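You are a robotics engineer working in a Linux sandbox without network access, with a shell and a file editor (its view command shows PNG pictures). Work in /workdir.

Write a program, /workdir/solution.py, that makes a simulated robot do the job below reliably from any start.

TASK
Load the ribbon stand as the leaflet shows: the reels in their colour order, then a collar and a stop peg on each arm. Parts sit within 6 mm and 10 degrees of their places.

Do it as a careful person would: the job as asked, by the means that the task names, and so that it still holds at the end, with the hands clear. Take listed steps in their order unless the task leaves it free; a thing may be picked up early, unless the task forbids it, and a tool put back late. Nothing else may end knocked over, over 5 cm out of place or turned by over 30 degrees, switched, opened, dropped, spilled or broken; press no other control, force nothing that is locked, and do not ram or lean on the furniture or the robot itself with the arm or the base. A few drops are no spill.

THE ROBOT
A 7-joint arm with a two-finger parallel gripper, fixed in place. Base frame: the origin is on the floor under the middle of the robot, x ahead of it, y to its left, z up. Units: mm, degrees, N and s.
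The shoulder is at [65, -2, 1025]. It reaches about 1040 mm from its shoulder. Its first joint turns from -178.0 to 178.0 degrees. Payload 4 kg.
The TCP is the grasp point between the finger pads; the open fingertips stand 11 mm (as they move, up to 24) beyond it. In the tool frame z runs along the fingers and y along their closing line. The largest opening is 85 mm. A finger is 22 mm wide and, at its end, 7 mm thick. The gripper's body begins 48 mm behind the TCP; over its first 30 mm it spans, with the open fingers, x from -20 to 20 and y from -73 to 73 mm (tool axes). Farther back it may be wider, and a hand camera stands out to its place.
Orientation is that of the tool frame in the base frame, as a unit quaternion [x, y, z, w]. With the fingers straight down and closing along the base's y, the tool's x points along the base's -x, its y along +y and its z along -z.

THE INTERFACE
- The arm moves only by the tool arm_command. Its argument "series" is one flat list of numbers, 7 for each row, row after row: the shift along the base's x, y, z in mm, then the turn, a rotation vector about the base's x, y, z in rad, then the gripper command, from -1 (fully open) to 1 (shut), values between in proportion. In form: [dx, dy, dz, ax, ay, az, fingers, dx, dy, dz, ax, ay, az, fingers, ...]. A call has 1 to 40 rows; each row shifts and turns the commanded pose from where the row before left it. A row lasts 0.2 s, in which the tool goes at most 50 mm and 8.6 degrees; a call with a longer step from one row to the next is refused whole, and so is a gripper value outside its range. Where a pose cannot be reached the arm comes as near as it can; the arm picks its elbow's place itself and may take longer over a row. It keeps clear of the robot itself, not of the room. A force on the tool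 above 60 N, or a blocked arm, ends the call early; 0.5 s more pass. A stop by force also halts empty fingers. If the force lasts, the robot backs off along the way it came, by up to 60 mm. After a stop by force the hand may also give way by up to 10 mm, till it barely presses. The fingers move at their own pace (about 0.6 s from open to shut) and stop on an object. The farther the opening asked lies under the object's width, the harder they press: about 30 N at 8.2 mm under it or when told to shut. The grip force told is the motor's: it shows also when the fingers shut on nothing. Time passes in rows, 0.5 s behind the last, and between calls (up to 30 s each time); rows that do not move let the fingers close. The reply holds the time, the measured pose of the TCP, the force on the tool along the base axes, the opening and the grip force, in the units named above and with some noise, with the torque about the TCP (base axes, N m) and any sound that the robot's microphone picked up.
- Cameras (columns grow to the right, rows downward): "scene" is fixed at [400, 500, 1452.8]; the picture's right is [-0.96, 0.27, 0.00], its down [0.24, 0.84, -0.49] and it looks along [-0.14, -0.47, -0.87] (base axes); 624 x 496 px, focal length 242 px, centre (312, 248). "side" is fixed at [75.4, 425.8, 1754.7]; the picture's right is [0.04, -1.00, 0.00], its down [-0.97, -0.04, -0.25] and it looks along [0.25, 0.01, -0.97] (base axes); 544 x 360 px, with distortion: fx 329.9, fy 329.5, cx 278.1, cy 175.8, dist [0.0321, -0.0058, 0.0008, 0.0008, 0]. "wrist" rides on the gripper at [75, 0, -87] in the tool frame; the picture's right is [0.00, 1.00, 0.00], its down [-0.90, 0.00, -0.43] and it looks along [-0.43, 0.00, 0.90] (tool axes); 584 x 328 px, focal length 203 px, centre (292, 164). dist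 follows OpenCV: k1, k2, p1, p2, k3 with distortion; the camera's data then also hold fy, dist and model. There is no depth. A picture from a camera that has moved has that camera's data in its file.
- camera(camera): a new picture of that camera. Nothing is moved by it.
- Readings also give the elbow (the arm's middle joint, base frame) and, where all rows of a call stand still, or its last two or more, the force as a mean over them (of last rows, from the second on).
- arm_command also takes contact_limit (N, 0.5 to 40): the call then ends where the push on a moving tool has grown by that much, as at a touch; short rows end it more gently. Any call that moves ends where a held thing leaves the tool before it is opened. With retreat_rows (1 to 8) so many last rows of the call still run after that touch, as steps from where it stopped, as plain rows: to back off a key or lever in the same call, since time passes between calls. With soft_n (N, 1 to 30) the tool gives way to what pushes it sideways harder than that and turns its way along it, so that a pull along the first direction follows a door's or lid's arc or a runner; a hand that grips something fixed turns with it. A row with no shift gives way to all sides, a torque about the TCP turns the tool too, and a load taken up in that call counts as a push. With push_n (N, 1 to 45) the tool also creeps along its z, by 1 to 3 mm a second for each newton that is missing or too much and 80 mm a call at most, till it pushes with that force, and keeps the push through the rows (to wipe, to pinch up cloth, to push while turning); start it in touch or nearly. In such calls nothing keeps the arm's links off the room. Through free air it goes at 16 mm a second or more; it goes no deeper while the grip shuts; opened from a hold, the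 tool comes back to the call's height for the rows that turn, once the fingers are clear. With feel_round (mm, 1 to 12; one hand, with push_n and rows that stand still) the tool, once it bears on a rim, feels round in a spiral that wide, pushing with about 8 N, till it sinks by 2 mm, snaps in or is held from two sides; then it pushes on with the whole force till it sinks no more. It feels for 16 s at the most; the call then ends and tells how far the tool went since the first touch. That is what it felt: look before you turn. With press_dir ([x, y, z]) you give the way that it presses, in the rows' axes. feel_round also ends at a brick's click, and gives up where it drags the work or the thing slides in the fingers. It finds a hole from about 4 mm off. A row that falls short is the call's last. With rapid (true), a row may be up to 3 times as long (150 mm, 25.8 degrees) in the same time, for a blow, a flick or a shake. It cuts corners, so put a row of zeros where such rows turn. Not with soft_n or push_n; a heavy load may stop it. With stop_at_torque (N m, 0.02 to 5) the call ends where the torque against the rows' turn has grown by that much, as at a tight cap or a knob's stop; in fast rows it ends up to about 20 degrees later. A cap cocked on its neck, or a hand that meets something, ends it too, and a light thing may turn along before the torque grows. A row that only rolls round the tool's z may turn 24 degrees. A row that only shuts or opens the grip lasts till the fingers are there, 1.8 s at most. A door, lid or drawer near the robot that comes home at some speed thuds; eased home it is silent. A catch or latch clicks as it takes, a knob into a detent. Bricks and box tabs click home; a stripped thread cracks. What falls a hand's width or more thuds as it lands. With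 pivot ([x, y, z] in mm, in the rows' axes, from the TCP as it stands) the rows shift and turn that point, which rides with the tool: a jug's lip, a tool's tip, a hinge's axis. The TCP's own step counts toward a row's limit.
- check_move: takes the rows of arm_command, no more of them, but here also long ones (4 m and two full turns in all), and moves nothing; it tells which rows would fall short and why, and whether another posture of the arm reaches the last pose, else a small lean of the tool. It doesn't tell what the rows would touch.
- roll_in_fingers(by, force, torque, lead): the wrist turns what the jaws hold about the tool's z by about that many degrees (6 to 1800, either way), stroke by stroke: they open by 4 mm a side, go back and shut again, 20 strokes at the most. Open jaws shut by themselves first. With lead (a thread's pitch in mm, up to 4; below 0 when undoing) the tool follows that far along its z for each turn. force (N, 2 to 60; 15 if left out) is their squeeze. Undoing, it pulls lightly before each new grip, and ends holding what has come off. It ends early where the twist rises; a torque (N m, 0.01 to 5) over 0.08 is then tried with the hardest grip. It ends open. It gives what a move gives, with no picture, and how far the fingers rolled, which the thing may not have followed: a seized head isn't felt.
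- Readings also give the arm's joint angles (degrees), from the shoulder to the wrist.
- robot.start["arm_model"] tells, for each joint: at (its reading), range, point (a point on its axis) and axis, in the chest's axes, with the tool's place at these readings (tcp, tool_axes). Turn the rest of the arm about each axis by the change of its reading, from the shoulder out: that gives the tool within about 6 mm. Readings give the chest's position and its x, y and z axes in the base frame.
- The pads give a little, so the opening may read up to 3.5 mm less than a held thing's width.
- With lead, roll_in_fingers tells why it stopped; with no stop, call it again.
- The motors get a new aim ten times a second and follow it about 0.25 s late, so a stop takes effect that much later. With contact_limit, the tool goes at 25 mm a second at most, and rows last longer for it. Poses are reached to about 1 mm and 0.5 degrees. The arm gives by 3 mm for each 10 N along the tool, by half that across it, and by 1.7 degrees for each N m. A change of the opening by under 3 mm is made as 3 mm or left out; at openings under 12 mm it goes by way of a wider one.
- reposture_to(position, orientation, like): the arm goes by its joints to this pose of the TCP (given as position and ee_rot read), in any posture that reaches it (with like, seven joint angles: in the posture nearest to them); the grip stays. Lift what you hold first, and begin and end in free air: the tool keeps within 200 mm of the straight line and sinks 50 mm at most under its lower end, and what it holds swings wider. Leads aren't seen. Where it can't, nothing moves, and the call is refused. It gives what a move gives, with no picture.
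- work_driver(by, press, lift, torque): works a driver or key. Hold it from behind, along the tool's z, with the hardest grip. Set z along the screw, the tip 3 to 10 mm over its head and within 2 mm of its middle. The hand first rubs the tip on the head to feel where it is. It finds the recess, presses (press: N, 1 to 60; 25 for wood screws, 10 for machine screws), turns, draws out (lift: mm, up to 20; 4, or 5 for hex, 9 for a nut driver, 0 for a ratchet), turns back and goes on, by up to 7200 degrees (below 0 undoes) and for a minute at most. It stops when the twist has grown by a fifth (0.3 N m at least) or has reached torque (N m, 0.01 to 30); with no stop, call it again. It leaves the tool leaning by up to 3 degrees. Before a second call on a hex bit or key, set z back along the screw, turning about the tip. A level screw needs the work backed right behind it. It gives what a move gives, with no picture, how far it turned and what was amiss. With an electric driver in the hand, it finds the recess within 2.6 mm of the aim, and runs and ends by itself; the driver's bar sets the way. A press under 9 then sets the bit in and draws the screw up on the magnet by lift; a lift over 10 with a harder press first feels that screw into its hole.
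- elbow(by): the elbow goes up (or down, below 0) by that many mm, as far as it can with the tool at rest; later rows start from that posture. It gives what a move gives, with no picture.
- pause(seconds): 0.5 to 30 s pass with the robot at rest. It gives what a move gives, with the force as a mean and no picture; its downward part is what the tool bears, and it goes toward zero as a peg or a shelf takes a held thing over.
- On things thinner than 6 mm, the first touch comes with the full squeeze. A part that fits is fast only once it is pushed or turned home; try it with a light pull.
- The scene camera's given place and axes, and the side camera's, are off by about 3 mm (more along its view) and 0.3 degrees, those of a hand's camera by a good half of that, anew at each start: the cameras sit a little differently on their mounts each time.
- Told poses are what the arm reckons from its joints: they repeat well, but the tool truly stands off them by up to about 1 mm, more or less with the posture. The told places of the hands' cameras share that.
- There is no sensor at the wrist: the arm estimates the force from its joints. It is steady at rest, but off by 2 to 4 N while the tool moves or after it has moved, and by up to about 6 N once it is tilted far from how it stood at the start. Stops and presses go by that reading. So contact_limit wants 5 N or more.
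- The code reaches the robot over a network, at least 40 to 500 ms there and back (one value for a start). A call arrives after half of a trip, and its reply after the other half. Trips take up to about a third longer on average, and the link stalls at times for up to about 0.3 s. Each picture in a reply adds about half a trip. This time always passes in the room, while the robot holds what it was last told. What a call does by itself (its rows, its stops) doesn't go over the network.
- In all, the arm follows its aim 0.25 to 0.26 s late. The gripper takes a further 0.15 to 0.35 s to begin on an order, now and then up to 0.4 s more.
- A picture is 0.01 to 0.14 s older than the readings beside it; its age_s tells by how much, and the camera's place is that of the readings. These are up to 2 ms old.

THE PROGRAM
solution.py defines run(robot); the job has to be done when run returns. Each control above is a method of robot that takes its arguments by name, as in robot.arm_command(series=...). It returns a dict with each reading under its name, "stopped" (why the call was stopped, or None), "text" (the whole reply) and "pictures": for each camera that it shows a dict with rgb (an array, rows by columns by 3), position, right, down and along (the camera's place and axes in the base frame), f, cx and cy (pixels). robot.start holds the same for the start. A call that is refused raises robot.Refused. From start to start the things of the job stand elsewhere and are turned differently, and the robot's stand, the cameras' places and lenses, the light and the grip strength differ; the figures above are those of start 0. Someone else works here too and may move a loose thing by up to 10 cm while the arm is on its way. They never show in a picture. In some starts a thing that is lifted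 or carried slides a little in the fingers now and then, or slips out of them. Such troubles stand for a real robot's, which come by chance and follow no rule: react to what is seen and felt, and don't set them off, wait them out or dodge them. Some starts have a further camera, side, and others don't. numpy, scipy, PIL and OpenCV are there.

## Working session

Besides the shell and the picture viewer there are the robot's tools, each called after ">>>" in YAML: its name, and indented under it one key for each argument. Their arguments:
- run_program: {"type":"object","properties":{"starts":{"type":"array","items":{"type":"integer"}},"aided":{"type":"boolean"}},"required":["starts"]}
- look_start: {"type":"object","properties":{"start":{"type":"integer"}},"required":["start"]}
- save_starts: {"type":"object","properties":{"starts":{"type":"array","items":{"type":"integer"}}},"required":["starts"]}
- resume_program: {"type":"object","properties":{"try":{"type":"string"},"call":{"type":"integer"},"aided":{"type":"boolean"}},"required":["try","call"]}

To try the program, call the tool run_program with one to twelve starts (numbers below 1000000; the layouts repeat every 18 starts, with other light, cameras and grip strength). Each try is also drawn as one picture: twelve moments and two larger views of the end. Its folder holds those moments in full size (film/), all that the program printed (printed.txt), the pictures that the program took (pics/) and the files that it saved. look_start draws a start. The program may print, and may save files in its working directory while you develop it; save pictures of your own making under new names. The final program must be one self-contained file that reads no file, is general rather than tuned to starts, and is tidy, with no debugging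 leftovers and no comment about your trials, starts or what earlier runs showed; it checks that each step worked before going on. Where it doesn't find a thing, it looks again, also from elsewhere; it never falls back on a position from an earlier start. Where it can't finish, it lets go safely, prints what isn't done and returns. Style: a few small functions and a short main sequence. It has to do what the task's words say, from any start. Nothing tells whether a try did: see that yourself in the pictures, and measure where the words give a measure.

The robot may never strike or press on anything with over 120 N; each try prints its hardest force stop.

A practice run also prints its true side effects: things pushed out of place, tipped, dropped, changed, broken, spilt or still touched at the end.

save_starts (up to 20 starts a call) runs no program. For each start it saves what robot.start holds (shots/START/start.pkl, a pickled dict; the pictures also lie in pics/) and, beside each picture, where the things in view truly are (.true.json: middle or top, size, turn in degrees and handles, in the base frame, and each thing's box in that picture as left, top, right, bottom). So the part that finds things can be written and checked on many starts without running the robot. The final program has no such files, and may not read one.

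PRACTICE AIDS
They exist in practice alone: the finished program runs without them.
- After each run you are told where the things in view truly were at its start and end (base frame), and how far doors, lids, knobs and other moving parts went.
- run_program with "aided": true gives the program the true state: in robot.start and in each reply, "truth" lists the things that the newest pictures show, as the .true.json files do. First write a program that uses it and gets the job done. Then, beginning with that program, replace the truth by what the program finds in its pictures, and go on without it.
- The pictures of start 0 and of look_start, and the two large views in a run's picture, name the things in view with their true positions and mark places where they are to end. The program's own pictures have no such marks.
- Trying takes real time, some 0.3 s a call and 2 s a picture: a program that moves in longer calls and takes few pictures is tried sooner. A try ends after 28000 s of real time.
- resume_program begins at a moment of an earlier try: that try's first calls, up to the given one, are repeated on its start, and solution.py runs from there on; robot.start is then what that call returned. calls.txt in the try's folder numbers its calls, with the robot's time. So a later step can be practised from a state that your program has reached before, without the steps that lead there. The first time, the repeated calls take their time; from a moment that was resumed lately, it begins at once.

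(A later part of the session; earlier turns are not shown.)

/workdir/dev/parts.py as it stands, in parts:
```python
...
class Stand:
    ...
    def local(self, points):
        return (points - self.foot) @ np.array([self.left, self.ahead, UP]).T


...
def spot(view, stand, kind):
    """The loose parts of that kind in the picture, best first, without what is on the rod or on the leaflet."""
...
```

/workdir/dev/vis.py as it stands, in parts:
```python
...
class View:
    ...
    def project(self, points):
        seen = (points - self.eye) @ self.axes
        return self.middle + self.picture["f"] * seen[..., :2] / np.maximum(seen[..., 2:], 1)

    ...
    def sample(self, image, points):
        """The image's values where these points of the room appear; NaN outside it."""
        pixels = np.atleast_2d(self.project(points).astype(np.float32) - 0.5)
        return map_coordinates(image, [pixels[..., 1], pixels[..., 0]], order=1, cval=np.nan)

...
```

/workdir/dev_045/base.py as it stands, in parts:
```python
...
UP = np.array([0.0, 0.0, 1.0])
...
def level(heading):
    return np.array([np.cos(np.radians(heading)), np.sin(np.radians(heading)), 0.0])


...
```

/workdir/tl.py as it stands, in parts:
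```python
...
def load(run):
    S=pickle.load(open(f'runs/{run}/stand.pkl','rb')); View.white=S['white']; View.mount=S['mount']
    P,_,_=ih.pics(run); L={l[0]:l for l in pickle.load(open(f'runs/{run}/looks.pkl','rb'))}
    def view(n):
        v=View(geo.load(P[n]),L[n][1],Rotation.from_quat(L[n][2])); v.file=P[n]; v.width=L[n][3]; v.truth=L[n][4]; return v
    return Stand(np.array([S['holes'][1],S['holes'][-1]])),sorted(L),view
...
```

>>> run_program:
  starts: [1001,1002,1003]
  aided: true

```text
start 1001: the program ran to its end; ended at 977 s after 483 calls; force stops 0; side effects: none; picture: runs/051_start1001/film.png
truly, at the start (base frame, mm): narrow ribbon reel middle [297.0, 358.0, 763.0], turned 130.0 degrees; narrow ribbon reel middle [513.0, 141.0, 763.0], turned 130.0 degrees; narrow ribbon reel middle [338.0, 317.0, 763.0], turned 130.0 degrees; narrow ribbon reel middle [554.0, 100.0, 763.0], turned 130.0 degrees; narrow ribbon reel middle [256.0, 399.0, 763.0], turned 130.0 degrees; narrow ribbon reel middle [472.0, 182.0, 763.0], turned 130.0 degrees; wooden collar middle [215.0, 440.0, 754.0], turned -49.0 degrees; stop peg middle [488.0, 47.0, 737.0], turned -99.0 degrees; wooden collar middle [595.0, 59.0, 754.0], turned -49.0 degrees; stop peg middle [417.0, 341.0, 737.0], turned 22.0 degrees
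truly, at the end (base frame, mm): narrow ribbon reel middle [502.0, 386.0, 838.0], turned 45.0 degrees; narrow ribbon reel middle [484.0, 404.0, 838.0], turned 45.0 degrees; narrow ribbon reel middle [465.0, 423.0, 838.0], turned -135.0 degrees; narrow ribbon reel middle [542.0, 346.0, 838.0], turned 45.0 degrees; narrow ribbon reel middle [560.0, 328.0, 838.0], turned 45.0 degrees; narrow ribbon reel middle [578.0, 309.0, 838.0], turned 45.0 degrees; wooden collar middle [451.0, 437.0, 838.0], turned 45.0 degrees; stop peg middle [605.0, 283.0, 844.0], turned -165.0 degrees; wooden collar middle [592.0, 295.0, 838.0], turned 45.0 degrees; stop peg middle [439.0, 450.0, 844.0], turned 91.0 degrees
truly, parts that move: light switch rocker turns from -7 (shut) to 7 (open) degrees: 7 at the start, 7 to 7 on the way, 7 at the end

start 1002: the program crashed; ended at 119 s after 90 calls; force stops 0; side effects: none; picture: runs/051_start1002/film.png
truly, at the start (base frame, mm): narrow ribbon reel middle [332.0, 464.0, 763.0], turned 130.0 degrees; narrow ribbon reel middle [549.0, 247.0, 763.0], turned 130.0 degrees; narrow ribbon reel middle [373.0, 423.0, 763.0], turned 130.0 degrees; narrow ribbon reel middle [590.0, 206.0, 763.0], turned 130.0 degrees; narrow ribbon reel middle [291.0, 505.0, 763.0], turned 130.0 degrees; narrow ribbon reel middle [508.0, 288.0, 763.0], turned 130.0 degrees; wooden collar middle [250.0, 546.0, 754.0], turned -49.0 degrees; stop peg middle [321.0, 618.0, 737.0], turned -77.0 degrees; wooden collar middle [631.0, 165.0, 754.0], turned -49.0 degrees; stop peg middle [647.0, 213.0, 738.0], turned -37.0 degrees
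truly, at the end (base frame, mm): narrow ribbon reel middle [332.0, 464.0, 763.0], turned 130.0 degrees; narrow ribbon reel middle [549.0, 247.0, 763.0], turned 130.0 degrees; narrow ribbon reel middle [373.0, 423.0, 763.0], turned 130.0 degrees; narrow ribbon reel middle [590.0, 206.0, 763.0], turned 130.0 degrees; narrow ribbon reel middle [291.0, 505.0, 763.0], turned 130.0 degrees; narrow ribbon reel middle [508.0, 288.0, 763.0], turned 130.0 degrees; wooden collar middle [250.0, 546.0, 754.0], turned -49.0 degrees; stop peg middle [321.0, 618.0, 737.0], turned -77.0 degrees; wooden collar middle [631.0, 165.0, 754.0], turned -49.0 degrees; stop peg middle [647.0, 213.0, 738.0], turned -37.0 degrees
Stopped: the stand is not found
Not done: blue on the right arm
Not done: red on the left arm
Not done: pink on the right arm
Not done: yellow on the left arm
Not done: purple on the right arm
Not done: green on the left arm
Not done: collar on the right arm
Not done: collar on the left arm
Not done: peg on the right arm
Not done: peg on the left arm
Traceback (most recent call last):
  File "solution.py", line 1132, in run
    for t in _S['truth'] or []: _log('   ', t['name'], _S['stand'].local(np.array(t['centre'])), t['tilt'])
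                                                       ^^^^^^^^^^^^^^^^^
AttributeError: 'NoneType' object has no attribute 'local'

start 1003: the program ran to its end; ended at 3222 s after 1229 calls; force stops 0; side effects: none; picture: runs/051_start1003/film.png
truly, at the start (base frame, mm): narrow ribbon reel middle [332.0, 464.0, 763.0], turned 130.0 degrees; narrow ribbon reel middle [549.0, 247.0, 763.0], turned 130.0 degrees; narrow ribbon reel middle [373.0, 423.0, 763.0], turned 130.0 degrees; narrow ribbon reel middle [590.0, 206.0, 763.0], turned 130.0 degrees; narrow ribbon reel middle [291.0, 505.0, 763.0], turned 130.0 degrees; narrow ribbon reel middle [508.0, 288.0, 763.0], turned 130.0 degrees; wooden collar middle [250.0, 546.0, 754.0], turned -49.0 degrees; stop peg middle [515.0, 166.0, 737.0], turned -62.0 degrees; wooden collar middle [631.0, 165.0, 754.0], turned -49.0 degrees; stop peg middle [511.0, 366.0, 737.0], turned 132.0 degrees
truly, at the end (base frame, mm): narrow ribbon reel middle [537.0, 492.0, 838.0], turned 45.0 degrees; narrow ribbon reel middle [519.0, 511.0, 838.0], turned 45.0 degrees; narrow ribbon reel middle [501.0, 529.0, 838.0], turned 45.0 degrees; narrow ribbon reel middle [577.0, 453.0, 838.0], turned 45.0 degrees; narrow ribbon reel middle [595.0, 434.0, 838.0], turned 45.0 degrees; narrow ribbon reel middle [614.0, 416.0, 838.0], turned -134.0 degrees; wooden collar middle [486.0, 543.0, 838.0], turned 45.0 degrees; stop peg middle [532.0, 244.0, 741.0], turned -43.0 degrees; wooden collar middle [628.0, 401.0, 838.0], turned 45.0 degrees; stop peg middle [640.0, 389.0, 844.0], turned -168.0 degrees; waxed holder block middle [759.0, 23.0, 746.0], turned 43.0 degrees; stick-on rosette middle [886.0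, 115.0, 740.0], turned -45.0 degrees; waxed holder block middle [813.0, -31.0, 746.0], turned 45.0 degrees; waxed holder block middle [868.0, -86.0, 746.0], turned 47.0 degrees
truly, parts that move: light switch rocker turns from -7 (shut) to 7 (open) degrees: 7 at the start, 7 to 7 on the way, 7 at the end
Stopped: the fingers missed the peg
Not done: peg on the left arm
```

```bash
cd /workdir && grep -v picture runs/051_start1002/log.txt | cut -c1-130 | head -50; echo; grep -n -v "   picture" runs/051_start1003/log.txt | cut -c1-220 | awk '/peg/{f=1} f' | head -120
```

```text
[3 8s] GAIN 1.50
[3 8s] rod None
[6 12s] rod None
[9 17s] rod None
[10 17s] REFUSED reposture_to it found no way there; nothing moved
[12 20s] REFUSED reposture_to it found no way there; nothing moved
[13 20s] REFUSED reposture_to it found no way there; nothing moved
[15 22s] REFUSED reposture_to it found no way there; nothing moved
[18 27s] rod [ 740.  1487.7  374.6]
[21 31s] rod None
[24 36s] rod None
[27 40s] rod None
[30 44s] rod None
[31 44s] REFUSED reposture_to it found no way there; nothing moved
[33 46s] REFUSED reposture_to it found no way there; nothing moved
[34 46s] REFUSED reposture_to it found no way there; nothing moved
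[36 48s] REFUSED reposture_to it found no way there; nothing moved
[39 52s] rod None
[42 56s] rod None
[45 60s] rod None
[48 69s] rod None
[51 72s] rod None
[54 76s] rod None
[57 79s] rod [ 738.2 1487.2  375.2]
[60 83s] rod None
[63 86s] rod None
[66 89s] rod None
[69 93s] rod None
[70 93s] REFUSED reposture_to it found no way there; nothing moved
[72 96s] REFUSED reposture_to it found no way there; nothing moved
[73 96s] REFUSED reposture_to it found no way there; nothing moved
[75 98s] REFUSED reposture_to it found no way there; nothing moved
[78 105s] rod None
[81 108s] rod [ 739.1 1487.8  372.5]
[84 112s] rod None
[87 116s] rod None
[90 119s] rod None
[90 119s] END cpu 1

223:[296 654s]   pegged (-1,) False
224:[300 672s]     guarded: short by [-5.9 -0.3 -0.8]
225:[303 676s]   spot peg eye 470 [-181.9 -259.     7. ] ax 26/0 m0.70 err [1.  0.6 1.9] | [-43.5 -92.3   7. ] ax -138/0 m1.24 err [-0.   3.1  1.9] | [31.3  7.4  7. ] ax 100/0 m1.68 err [ 74.8 102.8   1.9]
227:[307 686s]   spot peg eye 263 [-183.  -259.6    7. ] ax 30/0 m0.31 err [-0.1  0.   1.9]
229:[309 691s]   spot peg eye 182 [-182.9 -258.5    7. ] ax 30/0 m0.25 err [0.  1.1 1.9]
230:[309 691s]   close_in (array([-182.9, -258.5,   25. ]), array([-150.,    0.,  180.]))
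231:[311 697s]     guarded: short by [-0.9  0.2  1.9]
233:[313 698s]     before shutting (array([11.4, -0.2, 17.4]), 90)
234:[315 702s]   picked peg [-1.3 -0.  16.9] [ 1. -0.  0.] w 14.0
235:[315 702s]   insert
236:[315 702s] RETRY the peg needs another grasp at [-183.7 -258.6   30.2] w 14.0
237:[316 704s]   SET DOWN
238:[316 704s]   carry to [-219.4  -88.9   53.9] z [   0.2    0.3 -100. ] x [49.8 86.7  0.4]
239:[322 720s]     arm_command STOP stopped in row 11: touch  [0.4, 1.5, 2.0] w 14.0
240:[322 723s]     guarded: short by [-0.7  0.6 19.3]
241:[323 723s]     arm_command STOP stopped in row 3: touch  [1.3, 1.8, 1.3] w 14.0
242:[323 725s]     guarded: short by [ 0.2 -0.5 50. ]
243:[323 725s]   release at [-219.9  -88.3   23.1] [1.3, 1.8, 1.3]
244:[326 729s] OVERLOOK 1
246:[330 741s]    NEW PLACE stop peg [-212.6  -80.4    5.1] -15.0 90
247:[330 741s]   rings [] 0
248:[330 741s]   pegged (-1,) False
249:[334 760s]     guarded: short by [-6.  -0.2  0.1]
250:[337 764s]   spot peg eye 470 [-218.5  -90.5    7. ] ax 74/0 m0.53 err [0.6 1.1 1.9] | [-44.7 -92.    7. ] ax -140/0 m0.62 err [-1.2  3.4  1.9]
252:[342 781s]   spot peg eye 247 [-220.5  -91.3    7. ] ax 76/0 m0.38 err [-1.5  0.3  1.9] | [-49.4 -93.9   7. ] ax -150/0 m0.39 err [-5.8  1.5  1.9]
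254:[344 786s]   spot peg eye 190 [-49.7 -94.3   7. ] ax -150/0 m0.41 err [-6.1  1.1  1.9] | [-219.4  -90.6    7. ] ax 76/0 m0.42 err [-0.4  1.   1.9] | [ -11.  -172.7    7. ] ax 160/0 m1.49 err [ 32.6 -77.3   1.9]
255:[344 786s]   close_in (array([-224.2,  -98.5,   26.2]), array([-103.5,    0. , -135. ]))
256:[346 793s]     guarded: short by [ 0.  -0.   0.6]
258:[348 794s]    NEW PLACE stop peg [-141.3  -47.     5.1] 5.0 90
259:[348 794s]     before shutting (array([ 45.6, -43.7,  72.6]), 90)
260:[349 796s] RETRY the fingers missed the peg at [-222.3  -96.1   23.9] w 0.0
261:[350 798s]   release at [-222.2  -96.1   23.9] [3.3, 1.3, 0.2]
262:[353 802s] OVERLOOK 2
264:[357 819s]   rings [] 0
265:[357 819s]   pegged (-1,) False
266:[361 835s]     guarded: short by [-6.2 -0.7 -0.3]
267:[364 839s]   spot peg eye 470 [-148.8  -55.9    7. ] ax 90/0 m0.33 err [ 2.4 -0.5  1.9] | [-42.2 -93.    7. ] ax -135/0 m0.44 err [1.3 2.4 1.9] | [45.2  3.1  7. ] ax 10/0 m1.27 err [88.8 98.5  1.9]
269:[369 856s]   spot peg eye 247 [-152.1  -54.4    7. ] ax 94/0 m0.50 err [-0.9  1.   1.9] | [-48.  -92.9   7. ] ax -148/0 m0.57 err [-4.5  2.4  1.9] | [-260.9  -91.6    7. ] ax 70/0 m1.95 err [-109.7  -36.2    1.9]
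271:[371 861s]   spot peg eye 191 [-151.9  -54.1    7. ] ax 96/0 m0.33 err [-0.7  1.3  1.9] | [-48.2 -93.5   7. ] ax -150/0 m0.36 err [-4.6  1.8  1.9]
272:[372 863s]   close_in (array([-159. ,  -60. ,   26.2]), array([ -84.3,    0. , -135. ]))
273:[374 869s]     guarded: short by [-0.7 -0.5  0.9]
275:[376 870s]     before shutting (array([ 0. , -1. , 26.9]), 90)
276:[378 876s]   picked peg [-8.   0.  17.1] [ 0.7 -0.   0.7] w 13.7
277:[378 876s]   insert
278:[378 876s]   carry to [-130.5  -12.7  180.5] z [ 50.   50.  -70.7] x [-50.  -50.  -70.7]
279:[381 882s]     arm_command STOP stopped in row 7: the held thing left the tool  [3.1, 1.4, -0.2] w 0.0
280:[381 884s] RETRY stopped in row 7: the held thing left the tool; the commanded pose is now the measured one at [-172.5 -109.9  181.9] w 0.0
281:[382 886s]   release at [-172.3 -109.8  181.7] [3.5, 1.6, -0.6]
282:[385 890s] OVERLOOK 3
284:[388 897s]    NEW PLACE stop peg [-143.8 -180.     9.1] -43.0 90
285:[388 897s]   rings [('collar', 21, -191, 22), ('collar', -21, -192, 22)] 2
286:[388 897s]   pegged (-1,) False
287:[392 914s]     guarded: short by [-6.2 -1.3  1. ]
288:[395 919s]   spot peg eye 470 [-42.7 -92.7   7. ] ax -136/0 m0.53 err [0.8 2.6 1.9] | [-134.2 -162.4   37. ] ax -180/-1 m0.76 err [10.  30.6 27.9]
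290:[399 930s]   spot peg eye 262 [-43.4 -92.7   7. ] ax -140/0 m0.32 err [0.1 2.7 1.9] | [  61.4 -184.5    7. ] ax -40/0 m0.49 err [104.9 -89.2   1.9] | [-135.9 -165.6   37. ] ax -180/-1 m0.68 err [ 8.4 27.3 27.9] | [-1
292:[401 935s]   spot peg eye 183 [-43.4 -93.6   7. ] ax -140/0 m0.43 err [0.1 1.7 1.9] | [ -13.9 -172.     7. ] ax -108/0 m1.24 err [ 29.7 -76.7   1.9] | [  -2.9 -171.8    7. ] ax -90/0 m1.49 err [ 40.6 -76.5   1.9]
293:[401 935s]   close_in (array([-43.4, -93.6,  25. ]), array([ 65.,   0., 180.]))
294:[403 942s]     guarded: short by [-0.5  0.4  2. ]
296:[405 943s]     before shutting (array([14. ,  6. , 17.5]), 90)
297:[407 947s]   picked peg [ 0.3  0.  16.9] [ 1.  0. -0.] w 13.7
298:[407 947s]   insert
299:[407 947s] RETRY the peg needs another grasp at [-44.1 -93.6  31.2] w 13.7
300:[408 949s]   SET DOWN
301:[408 949s]   carry to [-260.2  -65.2   54. ] z [  -0.2   -0.2 -100. ] x [70.6 70.9 -0.2]
302:[418 972s]     arm_command STOP stopped in row 11: touch  [2.6, 0.5, -0.2] w 13.7
303:[418 975s]     guarded: short by [-0.3 -0.3 20.7]
304:[419 975s]     arm_command STOP stopped in row 3: touch  [1.3, 0.1, -0.3] w 13.7
305:[419 977s]     guarded: short by [-0.   0.1 50. ]
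306:[419 977s]   release at [-260.7  -64.9   24.7] [1.3, 0.1, -0.3]
307:[422 981s] OVERLOOK 4
309:[426 993s]    NEW PLACE stop peg [-252.3  -56.4    5.1] 0.0 90
310:[426 993s]   rings [('collar', 25, -184, 22)] 1
311:[426 993s]   pegged (-1,) False
312:[430 1013s]     guarded: short by [-6.2 -1.1  0.4]
313:[433 1018s]   spot peg eye 470 [-261.6  -64.2    7. ] ax 90/0 m0.43 err [-0.2  1.4  1.9] | [-152.2 -160.6   37. ] ax -180/-1 m0.77 err [-8.  32.4 27.9] | [ -34.9 -224.7    7. ] ax 80/0 m1.38 err [109.4 -31.8  -2.1] |
315:[438 1034s]   spot peg eye 247 [-273.1  -76.1   37. ] ax -180/-1 m0.63 err [-11.7 -10.4  31.9] | [-262.1  -65.1    7. ] ax 90/0 m0.73 err [-0.7  0.5  1.9] | [-170.2 -164.6   37. ] ax -180/-1 m0.78 err [-25.9  28.3  2
317:[440 1039s]   spot peg eye 191 [-262.2  -65.3    7. ] ax 90/0 m0.53 err [-0.8  0.4  1.9] | [-171.2 -157.7   37. ] ax -180/-1 m0.76 err [-26.9  35.2  27.9] | [-144.1 -166.6    7. ] ax -140/0 m1.05 err [ 0.2 26.3 -2.1]
318:[440 1039s]   close_in (array([-268.7,  -71.8,   26.2]), array([ -90.,    0., -135.]))
319:[442 1046s]     guarded: short by [0.4 0.6 0.9]
321:[444 1047s]     before shutting (array([-0. , -1.2, 26.7]), 90)
322:[446 1051s]   picked peg [-8.6 -0.  16.6] [0.7 0.  0.7] w 13.7
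323:[446 1051s]   insert
324:[446 1051s]   carry to [-130.5  -12.7  179.6] z [ 50.   50.  -70.7] x [-50.  -50.  -70.7]
326:[456 1074s]     peg in hand (array([ 2.6, -0. , 26.7]), 0) est [ 0.5  0.  25.8] tcp [-130.8  -12.4  166.8]
327:[457 1080s]     guarded: short by [-0.7 -0.  -0.5]
328:[457 1080s]   release at [-131.2  -12.7  143.1] [4.2, 1.7, -0.4]
329:[465 1098s]     guarded: short by [-0.5  1.2  5. ]
330:[466 1099s] OVERLOOK 0
332:[470 1109s]   rings [('collar', -139, -181, 22)] 1
333:[470 1109s]   pegged (1,) False
334:[474 1126s]     guarded: short by [ 5.9 -0.7 -0.1]
335:[477 1130s]   spot peg eye 470 [-134.3 -167.5   37. ] ax -180/-1 m0.76 err [ 9.9 25.5 27.9] | [31.1  7.6  7. ] ax 100/0 m1.72 err [ 138.2    1.5 -105.1]
337:[481 1144s]   spot peg eye 165 
339:[483 1148s]   spot peg eye 107 
340:[483 1148s]   close_in (array([-142.8, -176. ,   49. ]), array([ 90.,   0., 135.]))
341:[485 1155s]     guarded: short by [0.  0.7 0.2]
343:[486 1155s]     before shutting (array([31.1,  2.6, 25.6]), 90)
344:[487 1157s] RETRY the fingers missed the peg at [-143.  -175.5   48.5] w 0.0
345:[488 1159s]   release at [-143.  -175.5   48.5] [2.1, 0.7, 0.2]
346:[491 1163s] OVERLOOK 1
348:[495 1177s]   rings [] 0
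349:[495 1177s]   pegged (1,) False
350:[499 1193s]     guarded: short by [5.8 0.1 0.6]
351:[502 1199s]   spot peg eye 471 [-146.  -166.1   37. ] ax -180/-1 m0.83 err [-1.8 26.9 27.9] | [-144.3 -163.7    7. ] ax -135/0 m1.18 err [-0.1 29.2 -2.1]
353:[506 1208s]   spot peg eye 163 [-142.8 -167.5    7. ] ax -119/0 m1.89 err [ 1.4 25.4 -2.1]
355:[508 1213s]   spot peg eye 108 
356:[508 1213s]   close_in (array([-134.4, -163. ,   49. ]), array([-60.,   0., 135.]))
357:[510 1219s]     guarded: short by [-1.1 -0.1  0.7]
359:[511 1219s]     before shutting (array([ 20. , -14.1,  37.5]), 90)
360:[512 1221s] RETRY the fingers missed the peg at [-135.4 -162.5   49.8] w 0.0
361:[513 1223s]   release at [-135.4 -162.5   49.8] [1.9, -0.7, 0.1]
362:[516 1227s] OVERLOOK 2
364:[520 1241s]   rings [] 0
365:[520 1241s]   pegged (1,) False
366:[524 1260s]     guarded: short by [ 5.8 -0.6  0.7]
367:[527 1264s]   spot peg eye 470 [-123.1 -167.5   37. ] ax -180/-1 m0.83 err [21.2 25.5 27.9]
369:[531 1274s]   spot peg eye 164 [48.  14.7  7. ] ax -170/0 m1.61 err [ 155.1    8.6 -105.1]
371:[533 1279s]   spot peg eye 108 
372:[533 1279s]   close_in (array([-112.7, -173.4,   49. ]), array([-15.,   0., 135.]))
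373:[535 1286s]     guarded: short by [-1.  -0.2  0.2]
```

```bash
cd /workdir && cat show2.py; grep -n -v "   picture" runs/051_start1003/log.txt | cut -c1-200 | awk 'NR>0' | grep -E "spot peg|RETRY|NEW" | sed -n '38,110p' | cut -c1-190
```

```text
# show2.py run call1 call2 ... : pictures of a clean run by call number
import sys,glob,json,cv2,numpy as np
run=sys.argv[1]
calls=[int(l.split()[0]) for l in open(f'runs/{run}/calls.txt') if l.strip().endswith('camera')]
pics=sorted(glob.glob(f'runs/{run}/pics/*_wrist.png'),key=lambda f:int(f.split('/')[-1].split('_')[0]))
pics=pics[len(pics)-len(calls):]
P=dict(zip(calls,pics)); ims=[]
for a in sys.argv[2:]:
    n=max(k for k in P if k<=int(a)); im=cv2.imread(P[n]); c=json.load(open(P[n][:-3]+'json')); print(n,P[n],c['position'],c['along'])
    cv2.putText(im,str(n),(4,16),0,0.6,(0,255,255)); ims.append(im)
if len(ims)%2: ims.append(ims[0]*0)
cv2.imwrite('v/a.png',np.vstack([np.hstack(ims[i:i+2]) for i in range(0,len(ims),2)]))
387:[560 1351s]   spot peg eye 164 
389:[562 1356s]   spot peg eye 107 
394:[566 1365s] RETRY the fingers missed the peg at [-194.2 -180.    49.2] w 0.0
401:[581 1405s]   spot peg eye 470 [-152.6 -160.8   37. ] ax -180/-1 m0.79 err [-8.3 32.1 27.9] | [ -38.3 -219.2    7. ] ax 90/0 m1.22 err [106.  -26.3  -2.1] | [-143.7 -165.     7. ] ax -13
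403:[585 1414s]   spot peg eye 164 
405:[587 1419s]   spot peg eye 108 
410:[591 1427s] RETRY the fingers missed the peg at [-141.  -156.9   49.2] w 0.0
417:[606 1470s]   spot peg eye 470 [-115.  -161.6   37. ] ax -180/-1 m0.81 err [29.3 31.3 27.9] | [ 48.3 -12.2   7. ] ax -20/0 m1.23 err [ 155.4  -18.3 -105.1] | [-142.2 -165.9    7. ] ax -1
419:[610 1484s]   spot peg eye 164 
421:[612 1489s]   spot peg eye 107 [-143.7 -157.3    7. ] ax -140/0 m1.11 err [ 0.5 35.6 -2.1]
426:[616 1498s] RETRY the fingers missed the peg at [-121.3 -171.6   49.2] w 0.0
433:[631 1538s]   spot peg eye 470 [-147.6 -154.1   37. ] ax -180/-1 m0.73 err [-3.3 38.9 27.9] | [-143.8 -166.1    7. ] ax -135/0 m0.89 err [ 0.4 26.9 -2.1] | [ -23.2 -174.6    7. ] ax -170
435:[635 1548s]   spot peg eye 270 [-158.4 -167.6   37. ] ax -180/-1 m0.80 err [-14.1  25.3  27.9] | [-257.   -97.9    7. ] ax -80/0 m1.64 err [-112.7   95.1   -2.1]
437:[637 1552s]   spot peg eye 213 [-156.4 -168.3   37. ] ax -180/-1 m0.72 err [-12.2  24.7  27.9] | [-144.5 -165.3    7. ] ax -140/0 m0.94 err [-0.2 27.7 -2.1]
442:[641 1561s] RETRY the fingers missed the peg at [-169.1 -171.    49.5] w 0.0
449:[656 1607s]   spot peg eye 470 
450:[656 1607s] RETRY no peg in sight at [119.  -18.9 181.9] w 49.7
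457:[669 1639s]   spot peg eye 470 [-134.4 -167.6   37. ] ax -180/-1 m0.74 err [ 9.8 25.3 27.9] | [42.   8.1  7. ] ax 90/0 m1.48 err [ 149.1    2.  -105.1] | [31.1  7.6  7. ] ax 100/0 m1.68 
459:[673 1649s]   spot peg eye 164 
461:[675 1654s]   spot peg eye 108 
466:[679 1663s] RETRY the fingers missed the peg at [-123.8 -173.9   49. ] w 0.0
473:[694 1702s]   spot peg eye 470 [-145.8 -166.8   37. ] ax -180/-1 m0.77 err [-1.6 26.1 27.9] | [-144.1 -164.5    7. ] ax -130/0 m0.78 err [ 0.1 28.4 -2.1] | [371.7  34.4   7. ] ax 120/0 m
475:[698 1713s]   spot peg eye 247 
478:[702 1725s]   spot peg eye 270 [-154.9 -173.6   37. ] ax -180/-1 m0.73 err [-10.7  19.4  27.9] | [-173.3 -279.5    7. ] ax -159/0 m1.21 err [-29.  -86.6  -2.1]
480:[704 1730s]   spot peg eye 213 [-153.  -172.3   37. ] ax -180/-1 m0.65 err [-8.8 20.7 27.9]
485:[708 1739s] RETRY the fingers missed the peg at [-161.1 -180.8   48.8] w 0.0
492:[723 1784s]   spot peg eye 470 [-142.6 -165.2    7. ] ax -130/0 m0.71 err [ 1.7 27.7 -2.1] | [46.2  2.5  7. ] ax 6/0 m1.58 err [ 153.3   -3.6 -105.1]
494:[728 1802s]   spot peg eye 274 [-142.7 -166.7   37. ] ax -180/-1 m0.68 err [ 1.6 26.2 27.9] | [-142.5 -165.3    7. ] ax -131/0 m1.42 err [ 1.7 27.7 -2.1]
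496:[732 1816s]   spot peg eye 164 
498:[734 1821s]   spot peg eye 107 
503:[738 1830s] RETRY the fingers missed the peg at [-155.1 -169.2   49. ] w 0.0
510:[753 1869s]   spot peg eye 470 [-134.2 -162.2   37. ] ax -180/-1 m0.68 err [10.1 30.8 27.9] | [-143.5 -165.1    7. ] ax -135/0 m1.13 err [ 0.8 27.9 -2.1]
512:[758 1886s]   spot peg eye 270 [-143.3 -165.7    7. ] ax -130/0 m0.61 err [ 1.  27.2 -2.1] | [ -76.9 -262.4    7. ] ax -130/0 m1.13 err [ 67.3 -69.5  -2.1] | [ -95.8 -281.7    7. ] ax 14
514:[762 1902s]   spot peg eye 224 [-141.3 -149.3   37. ] ax -180/-1 m0.65 err [ 3.  43.6 27.9]
516:[766 1917s]   spot peg eye 269 [-142.2 -166.6    7. ] ax -130/0 m0.60 err [ 2.1 26.3 -2.1] | [-39.3 -61.5   7. ] ax -90/0 m1.38 err [  67.8  -67.6 -105.1] | [-35.7 -89.6   7. ] ax 56/0 m
518:[770 1927s]   spot peg eye 275 [-143.  -166.8   37. ] ax -180/-1 m0.64 err [ 1.3 26.1 27.9]
520:[774 1937s]   spot peg eye 269 [-127.8 -165.8   37. ] ax -180/-1 m0.72 err [16.4 27.1 27.9] | [-142.3 -165.6    7. ] ax -130/0 m0.75 err [ 2.  27.4 -2.1] | [ -52.4 -250.2    7. ] ax 110/
522:[776 1942s]   spot peg eye 213 [-130.2 -166.1   37. ] ax -180/-1 m0.71 err [14.  26.8 27.9] | [-142.4 -166.2    7. ] ax -130/0 m0.86 err [ 1.8 26.7 -2.1]
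527:[780 1950s] RETRY the fingers missed the peg at [-118.  -166.3   49.3] w 0.0
534:[796 1994s]   spot peg eye 471 [-61.7  -3.6   7. ] ax 90/0 m0.94 err [  45.4   -9.7 -105.1] | [ -34.1 -223.6    7. ] ax 80/0 m1.43 err [110.1 -30.6  -2.1] | [-142.7 -165.     7. ] ax -13
536:[801 2010s]   spot peg eye 142 
538:[803 2015s]   spot peg eye 87 
544:[808 2025s] RETRY the fingers missed the peg at [-68.4 -10.   29.7] w 0.0
551:[823 2068s]   spot peg eye 470 [-114.6 -161.9   37. ] ax -180/-1 m0.79 err [29.6 31.1 27.9] | [-142.  -166.1    7. ] ax -127/0 m1.05 err [ 2.3 26.8 -2.1] | [46.9 -9.9  7. ] ax -20/0 m1.4
553:[828 2085s]   spot peg eye 270 [-127.6 -171.9   37. ] ax -180/-1 m0.69 err [16.7 21.1 27.9] | [-143.4 -164.8    7. ] ax -130/0 m0.73 err [ 0.8 28.1 -2.1] | [ -77.5 -282.1    7. ] ax 140/
555:[830 2090s]   spot peg eye 213 [-142.7 -165.9    7. ] ax -130/0 m0.50 err [ 1.5 27.  -2.1]
557:[834 2104s]   spot peg eye 275 [-142.6 -166.5   37. ] ax -180/-1 m0.65 err [ 1.7 26.5 27.9] | [-142.5 -164.8    7. ] ax -131/0 m0.98 err [ 1.8 28.1 -2.1]
559:[838 2116s]   spot peg eye 270 [-142.7 -165.2    7. ] ax -130/0 m0.62 err [ 1.5 27.7 -2.1] | [-105.3 -285.8    7. ] ax 140/0 m1.71 err [ 38.9 -92.9  -2.1]
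561:[842 2132s]   spot peg eye 223 [-141.8 -148.8   37. ] ax -180/-1 m0.66 err [ 2.5 44.1 27.9]
563:[846 2142s]   spot peg eye 164 
566:[851 2160s]   spot peg eye 274 [-142.4 -166.4   37. ] ax -180/-1 m0.67 err [ 1.8 26.5 27.9]
568:[855 2172s]   spot peg eye 270 [-142.3 -166.1    7. ] ax -129/0 m0.68 err [ 1.9 26.8 -2.1]
570:[859 2188s]   spot peg eye 224 [-141.2 -148.7   37. ] ax -180/-1 m0.65 err [ 3.  44.2 27.9]
572:[863 2198s]   spot peg eye 164 
574:[865 2202s]   spot peg eye 108 
579:[869 2212s] RETRY the fingers missed the peg at [-130.1 -145.8   48.1] w 0.0
586:[884 2252s]   spot peg eye 470 [-147.4 -154.3   37. ] ax -180/-1 m0.73 err [-3.2 38.7 27.9] | [  64.  -127.4    7. ] ax 153/0 m1.20 err [208.2  65.6  -2.1] | [-143.7 -166.3    7. ] ax -1
588:[889 2268s]   spot peg eye 270 [-131.2 -171.6   37. ] ax -180/-1 m0.65 err [13.1 21.4 27.9] | [-143.3 -165.6    7. ] ax -130/0 m1.00 err [ 1.  27.4 -2.1] | [-110.2 -272.3    7. ] ax 140/
590:[893 2277s]   spot peg eye 270 [-142.7 -165.3    7. ] ax -130/0 m0.59 err [ 1.5 27.6 -2.1] | [ -93.1 -289.1    7. ] ax 140/0 m1.37 err [ 51.1 -96.2  -2.1]
592:[897 2289s]   spot peg eye 274 [-143.  -166.5   37. ] ax -180/-1 m0.63 err [ 1.3 26.4 27.9]
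594:[901 2301s]   spot peg eye 270 [-130.2 -173.1   37. ] ax -180/-1 m0.75 err [14.  19.9 27.9] | [-142.8 -165.8    7. ] ax -130/0 m0.98 err [ 1.5 27.2 -2.1] | [-106.  -284.2    7. ] ax 140/
596:[903 2305s]   spot peg eye 214 [-132.8 -171.    37. ] ax -180/-1 m0.64 err [11.4 21.9 27.9] | [-143.6 -164.6    7. ] ax -130/0 m0.84 err [ 0.7 28.3 -2.1]
601:[908 2315s] RETRY the fingers missed the peg at [-123.2 -177.7   47.8] w 0.0
608:[923 2359s]   spot peg eye 470 [-144.  -166.7    7. ] ax -127/0 m1.31 err [ 0.2 26.2 -2.1] | [-56.1 -34.9   7. ] ax 120/0 m2.95 err [  51.   -41.  -105.1]
610:[928 2377s]   spot peg eye 275 [-143.2 -167.3   37. ] ax -180/-1 m0.66 err [ 1.  25.6 27.9] | [-198.2  -77.8    7. ] ax -20/0 m1.12 err [-54.  115.1  -2.1] | [-69.  -90.8   7. ] ax 130/0
612:[933 2398s]   spot peg eye 270 [-157.6 -169.    37. ] ax -180/-1 m0.70 err [-13.4  23.9  27.9] | [-254.  -110.2    7. ] ax -80/0 m1.52 err [-109.8   82.8   -2.1]
614:[935 2402s]   spot peg eye 213 [-144.6 -164.8    7. ] ax -140/0 m0.68 err [-0.4 28.2 -2.1] | [-48.9 -44.    7. ] ax 150/0 m2.44 err [  58.2  -50.1 -105.1]
616:[939 2418s]   spot peg eye 223 [-145.2 -148.3   37. ] ax -180/-1 m0.65 err [-0.9 44.7 27.9] | [-143.3 -166.     7. ] ax -132/0 m0.89 err [ 0.9 26.9 -2.1]
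618:[943 2432s]   spot peg eye 269 [-144.3 -165.8    7. ] ax -140/0 m0.61 err [-0.1 27.2 -2.1]
620:[947 2446s]   spot peg eye 223 [-144.8 -148.6   37. ] ax -180/-1 m0.64 err [-0.6 44.3 27.9]
623:[951 2460s]   spot peg eye 179 
625:[951 2460s] RETRY no peg in sight at [ -79.4 -126.9  151.4] w 50.4
632:[965 2495s]   spot peg eye 470 [-134.1 -167.8   37. ] ax -180/-1 m0.75 err [10.1 25.2 27.9] | [42.2  7.1  7. ] ax 81/0 m1.54 err [ 149.4    1.  -105.1] | [30.7  7.3  7. ] ax 100/0 m1.76 
```

```bash
cd /workdir && python3 show2.py 051_start1003 477 481 483 502 506 508
```

```text
470 runs/051_start1003/pics/524_wrist.png [402.6, 315.8, 1201.1] [-0.0072, -0.0049, -1.0]
481 runs/051_start1003/pics/536_wrist.png [534.0, 26.0, 895.0] [0.0024, 0.9422, -0.335]
483 runs/051_start1003/pics/538_wrist.png [535.4, 82.4, 837.7] [-0.0069, 0.9433, -0.332]
495 runs/051_start1003/pics/551_wrist.png [537.3, 209.8, 1201.2] [-0.0088, -0.0013, -1.0]
506 runs/051_start1003/pics/562_wrist.png [428.1, 451.5, 893.9] [0.4734, -0.8164, -0.3307]
508 runs/051_start1003/pics/564_wrist.png [455.2, 404.0, 838.7] [0.4697, -0.8163, -0.3362]
```

View /workdir/v/a.png

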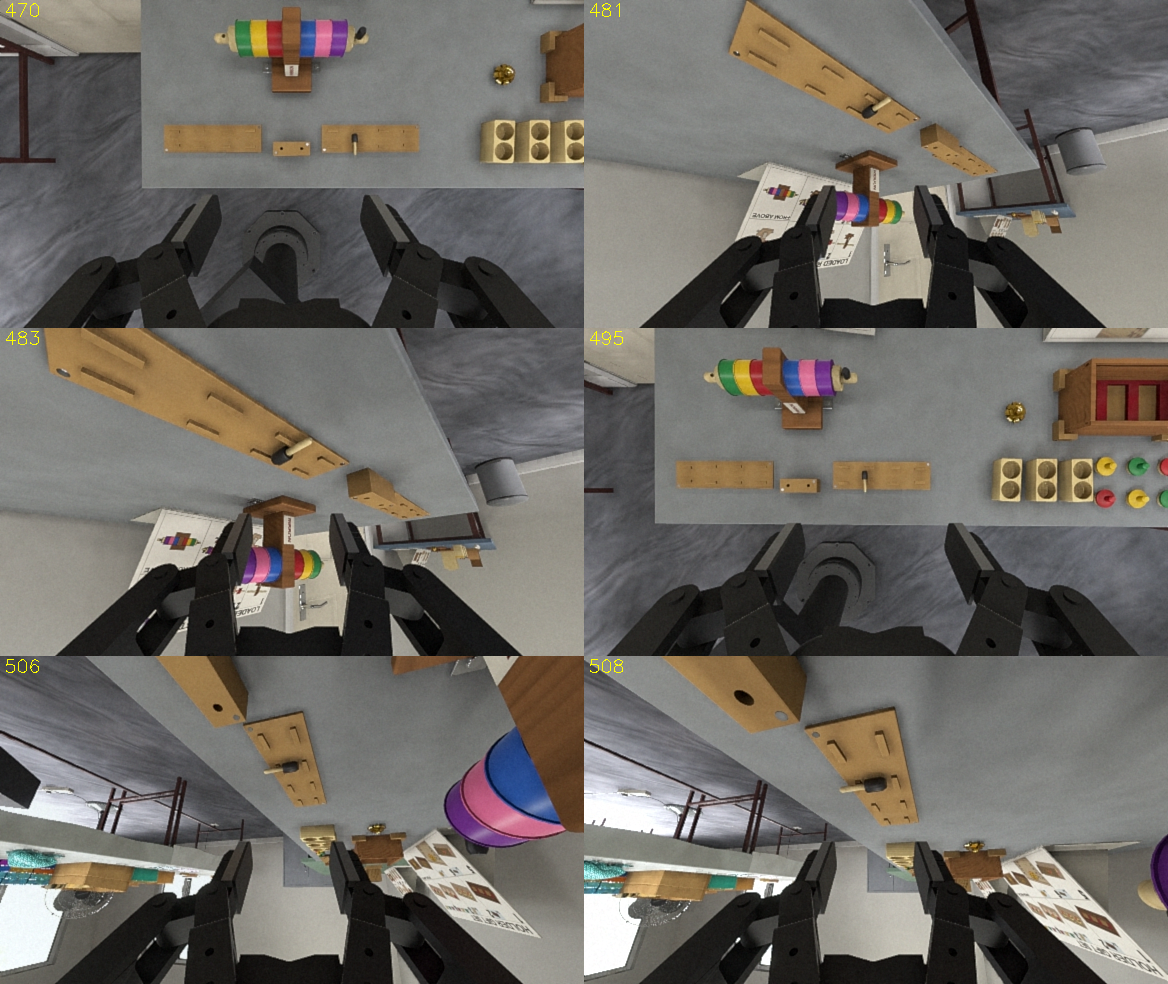

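```bash
cd /workdir && sed -n 88,102p dev/dbg.py | cut -c1-220; grep -n "looks" dev/dbg.py | cut -c1-250; cat tl.py | head -40; grep -l "" runs/*/log.txt | xargs grep -E "NEW PLACE stop peg \[ *-?[0-9.]+ +-1[5-9][0-9]\.[0-9]? +[7-9]\.|NEW PLACE stop peg \[ *-?[0-9.]+ +-?[0-9.]+ +(1[0-9]|[7-9])\.[0-9 ]*\]" | cut -c1-150 | head -30
```

```text
Arm.glide = _gl
_move = Arm.move
def _mv(s, position, rotation=None, step=35.0, touch=None):
    p0 = s.position
    _move(s, position, rotation, step, touch)
    if touch and _S['stand'] and (touch < 15 or s.state['stopped']): _log('    guarded: short by', _S['stand'].local(s.position) - _S['stand'].local(position))
    elif np.linalg.norm(s.position - position) > 8: _log('    MOVE SHORT', s.position - position, s.state['joint angles'])
Arm.move = _mv
_look = Arm.look
def _lk(s):
    v = _look(s)
    _S.setdefault('looks', []).append((_S['n'], s.position, s.rotation.as_quat(), s.state['width'], _S['truth']))
    return v
Arm.look = _lk
_settle = Arm.settle
99:    _S.setdefault('looks', []).append((_S['n'], s.position, s.rotation.as_quat(), s.state['width'], _S['truth']))
119:    _pickle.dump(_S.get('looks'), open('looks.pkl', 'wb'))
import geo,glob,json,time,pickle,ih,sys
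exec(open('dev/base.py').read()+open('dev/vis.py').read()+open('dev/parts.py').read())
np.set_printoptions(precision=2,suppress=True,linewidth=170)
def load(run):
    S=pickle.load(open(f'runs/{run}/stand.pkl','rb')); View.white=S['white']; View.mount=S['mount']
    P,_,_=ih.pics(run); L={l[0]:l for l in pickle.load(open(f'runs/{run}/looks.pkl','rb'))}
    def view(n):
        v=View(geo.load(P[n]),L[n][1],Rotation.from_quat(L[n][2])); v.file=P[n]; v.width=L[n][3]; v.truth=L[n][4]; return v
    return Stand(np.array([S['holes'][1],S['holes'][-1]])),sorted(L),view
def told(v):
    R=Rotation.from_matrix(np.transpose([v.picture[k] for k in ('right','down','along')]))*LENS_AXES.inv()
    return v.picture['position']-R.apply(LENS),R
ORDER=['red','yellow','green','blue','pink','purple']
def told_view(f):
    c=geo.load(f); R=Rotation.from_matrix(np.transpose([c[k] for k in ('right','down','along')]))*LENS_AXES.inv()
    return View(c,c['position']-R.apply(LENS),R)
def truth(s):
    T={}
    for cam in ('wrist','side','scene'):
        try: things=json.load(open(f'shots/{s%18}/pics/000_{cam}.true.json'))['things']
        except FileNotFoundError: continue
        for t in things: T[tuple(t['centre'])]=t
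    T=list(T.values()); u=level(135); out=[]
    R=sorted([t for t in T if 'reel' in t['name']],key=lambda t:-np.dot(t['centre'],u))
    for t,k in zip(R,['pink','red','green','purple','yellow','blue']): out.append(Part(k,np.array(t['centre']),u))
    for t in T:
        if 'collar' in t['name']: out.append(Part('collar',np.array(t['centre']),u))
        if 'peg' in t['name']: d=level(t['yaw']+90); out.append(Part('peg',np.array(t['centre'])-13*d,d))
    c=np.mean([t['centre'] for t in R],0)+166*level(45); c[2]=846.8
    return out,Stand(np.array([c+118*u,c-118*u]))
def compare(v,T,st,kinds):
    o=[]
    for k in kinds:
        for p in spot(v,st,k):
            t=min([t for t in T if t.kind==k],key=lambda t:np.linalg.norm(t.centre-p.centre)); e=np.linalg.norm((t.centre-p.centre)[:2])
            a=np.degrees(np.arccos(np.clip(t.axis@p.axis if k=='peg' else abs(t.axis@p.axis),-1,1)))
            o.append((f'{k[:3]} {e:.0f} {a:.0f}d' if e<20 else f'FALSE {k} {st.local(p.centre)[:2].round()}')+f' m{p.misfit:.1f}')
    return ' | '.join(o)
runs/012_start1/log.txt:[362 633s]    NEW PLACE stop peg [-172.2 -157.3   10. ] -46.0 90
runs/018_start12/log.txt:[289 558s]    NEW PLACE stop peg [-173.8  -80.9    7.1] 0.0 90
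runs/018_start12/log.txt:[348 673s]    NEW PLACE stop peg [331.1 -47.7   7.1] 98.0 90
runs/018_start12/log.txt:[373 734s]    NEW PLACE stop peg [206.7 -84.6   7.1] -105.0 90
runs/019_start35/log.txt:[310 556s]    NEW PLACE stop peg [-236.6 -139.8    8.3] -9.0 90
runs/025_start82/log.txt:[489 1064s]    NEW PLACE stop peg [-250.7  -80.3    7.8] 15.0 90
runs/025_start82/log.txt:[558 1210s]    NEW PLACE stop peg [-276.2  -93.1    7.8] -150.0 90
runs/025_start82/log.txt:[586 1276s]    NEW PLACE stop peg [126.9 -82.    7.8] -105.0 90
runs/025_start82/log.txt:[619 1354s]    NEW PLACE stop peg [ 46.9 -81.5   7.8] -105.0 90
runs/027_start83/log.txt:[634 1288s]    NEW PLACE stop peg [194.3 116.6  18.2] 135.0 128
runs/027_start83/log.txt:[669 1369s]    NEW PLACE stop peg [197.8 118.7  11.2] 134.0 107
runs/028_start80/log.txt:[491 944s]    NEW PLACE stop peg [-155.8   71.    18.2] 128.0 133
runs/028_start80/log.txt:[710 1388s]    NEW PLACE stop peg [-142.3   73.2    8.2] 40.0 100
runs/029_start90/log.txt:[280 513s]    NEW PLACE stop peg [-335.3 -139.9    7.2] 8.0 90
runs/029_start90/log.txt:[363 689s]    NEW PLACE stop peg [ 88.3 -80.    7.2] -90.0 90
runs/044_start251016/log.txt:[3 628s]    NEW PLACE stop peg [-220.9 -167.5    9.9] -136.0 90
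runs/051_start1003/log.txt:[388 897s]    NEW PLACE stop peg [-143.8 -180.     9.1] -43.0 90
```

```bash
cd /workdir && cat > t61.py <<'E'
from tl import *
for run,lo in (('051_start1003',388),('044_start251016',0)):
    try: st,ns,view=load(run)
    except Exception as e: print(run,e); continue
    k=0
    for n in ns:
        if n<max(lo,0 if lo==0 else 476): continue
        v=view(n)
        T=[t for t in v.truth or [] if t['name']=='stop peg' and 8.5<st.local(np.array(t['centre']))[2]<12]
        if not T: continue
        t=T[0]; d=level(t['yaw']+90); head=np.array(t['centre'])-13*d
        o=[f"{'UP' if p.axis[2] else 'ly %.0f'%np.degrees(np.arccos(np.clip(p.axis@d,-1,1)))} e{np.linalg.norm((p.centre-head)[:2]):.0f} m{p.misfit:.2f}" for p in spot(v,st,'peg') if np.linalg.norm(v.project(p.centre)-v.project(head))<8]
        sh=head+np.array([18,24,30])[:,None]*d
        c=lambda P:np.mean([v.sample(v.rgb[...,i],P)[0] for i in range(3)],1).round()
        print(n,'%.0f'%st.local(v.eye)[2],' | '.join(o),'   ',c(sh),c(sh+8*np.cross(d,UP)),c(sh-8*np.cross(d,UP)))
        k+=1
        if k>24: break
E
python3 t61.py
```

```text
Traceback (most recent call last):
  File "/workdir/t61.py", line 15, in <module>
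    print(n,'%.0f'%st.local(v.eye)[2],' | '.join(o),'   ',c(sh),c(sh+8*np.cross(d,UP)),c(sh-8*np.cross(d,UP)))
                                                          ~^^^^
  File "/workdir/t61.py", line 14, in <lambda>
    c=lambda P:np.mean([v.sample(v.rgb[...,i],P)[0] for i in range(3)],1).round()
               ~~~~~~~^^^^^^^^^^^^^^^^^^^^^^^^^^^^^^^^^^^^^^^^^^^^^^^^^^^
numpy.exceptions.AxisError: axis 1 is out of bounds for array of dimension 1
```

```bash
cd /workdir && sed -i 's/v.sample(v.rgb\[...,i\],P)\[0\] for i in range(3)\],1)/v.sample(v.rgb[...,i],P).ravel() for i in range(3)],1)/' t61.py && python3 t61.py
```

```text
481 165      [85. 76. 59.] [65. 51. 34.] [87. 70. 46.]
483 107      [80. 71. 56.] [43. 32. 22.] [83. 68. 47.]
486 58      [59. 53. 40.] [32. 25. 17.] [103.  88.  65.]
495 471      [99. 90. 80.] [100.  79.  54.] [128. 101.  69.]
506 163      [54. 51. 50.] [71. 63. 55.] [31. 24. 17.]
508 108      [41. 38. 36.] [62. 62. 61.] [34. 26. 15.]
511 59      [36. 34. 31.] [49. 48. 47.] [27. 20. 14.]
520 470      [90. 84. 74.] [125. 102.  74.] [85. 66. 44.]
531 164      [83. 76. 64.] [99. 84. 63.] [26. 19. 12.]
533 108      [61. 55. 46.] [83. 75. 61.] [27. 21. 14.]
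536 58      [38. 32. 23.] [65. 59. 48.] [19. 14.  9.]
545 470      [107.  99.  89.] [121.  96.  68.] [129. 103.  70.]
556 163      [57. 52. 43.] [32. 24. 13.] [85. 78. 64.]
560 164      [51. 46. 36.] [37. 27. 14.] [95. 87. 73.]
562 107      [45. 39. 31.] [25. 17.  8.] [99. 91. 77.]
565 58      [40. 33. 24.] [25. 20. 14.] [73. 67. 55.]
574 470      [80. 74. 66.] [105.  84.  59.] [127. 102.  71.]
585 164      [57. 55. 53.] [77. 70. 61.] [37. 30. 22.]
587 108      [46. 44. 42.] [64. 64. 62.] [36. 29. 22.]
590 58      [28. 26. 24.] [44. 42. 42.] [20. 15.  9.]
599 470      [76. 71. 63.] [117.  94.  69.] [44. 32. 20.]
610 164      [109.  99.  77.] [86. 69. 48.] [118.  93.  62.]
612 107      [129. 116.  91.] [84. 67. 47.] [109.  85.  57.]
615 57      [108.  96.  72.] [76. 61. 42.] [74. 60. 42.]
624 470      [76. 72. 67.] [101.  79.  57.] [118.  94.  66.]
044_start251016 [Errno 2] No such file or directory: 'runs/044_start251016/stand.pkl'
```

```bash
cd /workdir && sed -i "s/d=level(t\['yaw'\]+90);/d=-level(t['yaw']+90);/" t61.py && python3 t61.py
```

```text
481 165 ly 7 e8 m0.80     [182. 162. 119.] [149. 117.  70.] [100.  76.  45.]
483 107 ly 12 e7 m1.23     [180. 160. 115.] [155. 121.  72.] [99. 76. 45.]
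486 58      [134. 115.  82.] [148. 119.  78.] [78. 60. 35.]
495 471 ly 0 e3 m0.63     [197. 176. 136.] [128. 104.  74.] [116.  93.  66.]
506 163 UP e44 m0.88 | ly 13 e1 m1.23     [171. 152. 114.] [93. 80. 62.] [132. 112.  84.]
508 108      [162. 142. 104.] [103.  89.  72.] [153. 134. 101.]
511 59      [117. 100.  71.] [105.  98.  86.] [161. 146. 116.]
520 470 ly 3 e2 m0.58     [214. 191. 147.] [124. 100.  70.] [141. 112.  76.]
531 164 ly 13 e3 m1.50     [180. 160. 118.] [101.  76.  45.] [151. 119.  73.]
533 108      [141. 123.  87.] [76. 58. 35.] [152. 126.  85.]
536 58      [93. 79. 53.] [72. 55. 34.] [149. 132.  96.]
545 470 ly 3 e2 m0.40     [224. 203. 160.] [136. 111.  83.] [134. 111.  81.]
556 163 UP e41 m0.86 | ly 17 e2 m1.26     [122. 104.  71.] [153. 128.  87.] [95. 75. 48.]
560 164 ly 17 e4 m1.72     [119. 103.  71.] [183. 160. 118.] [95. 74. 47.]
562 107      [104.  89.  58.] [203. 180. 138.] [102.  80.  51.]
565 58      [103.  86.  58.] [163. 145. 106.] [95. 74. 47.]
574 470 ly 7 e2 m0.53     [197. 177. 139.] [131. 109.  82.] [105.  86.  62.]
585 164 UP e44 m0.91 | ly 13 e1 m1.09     [193. 171. 129.] [101.  85.  68.] [142. 122.  94.]
587 108      [164. 145. 105.] [106.  93.  76.] [143. 124.  96.]
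590 58      [101.  84.  59.] [98. 92. 83.] [145. 130. 101.]
599 470 ly 5 e2 m0.61     [208. 186. 144.] [88. 71. 49.] [138. 114.  83.]
610 164 ly 7 e8 m0.48     [211. 191. 144.] [145. 110.  67.] [109.  83.  52.]
612 107 ly 7 e10 m0.47     [191. 173. 127.] [136. 103.  63.] [101.  78.  48.]
615 57      [176. 157. 114.] [108.  83.  51.] [87. 66. 40.]
624 470 ly 3 e1 m0.53     [200. 181. 143.] [127. 109.  85.] [121. 103.  82.]
044_start251016 [Errno 2] No such file or directory: 'runs/044_start251016/stand.pkl'
```

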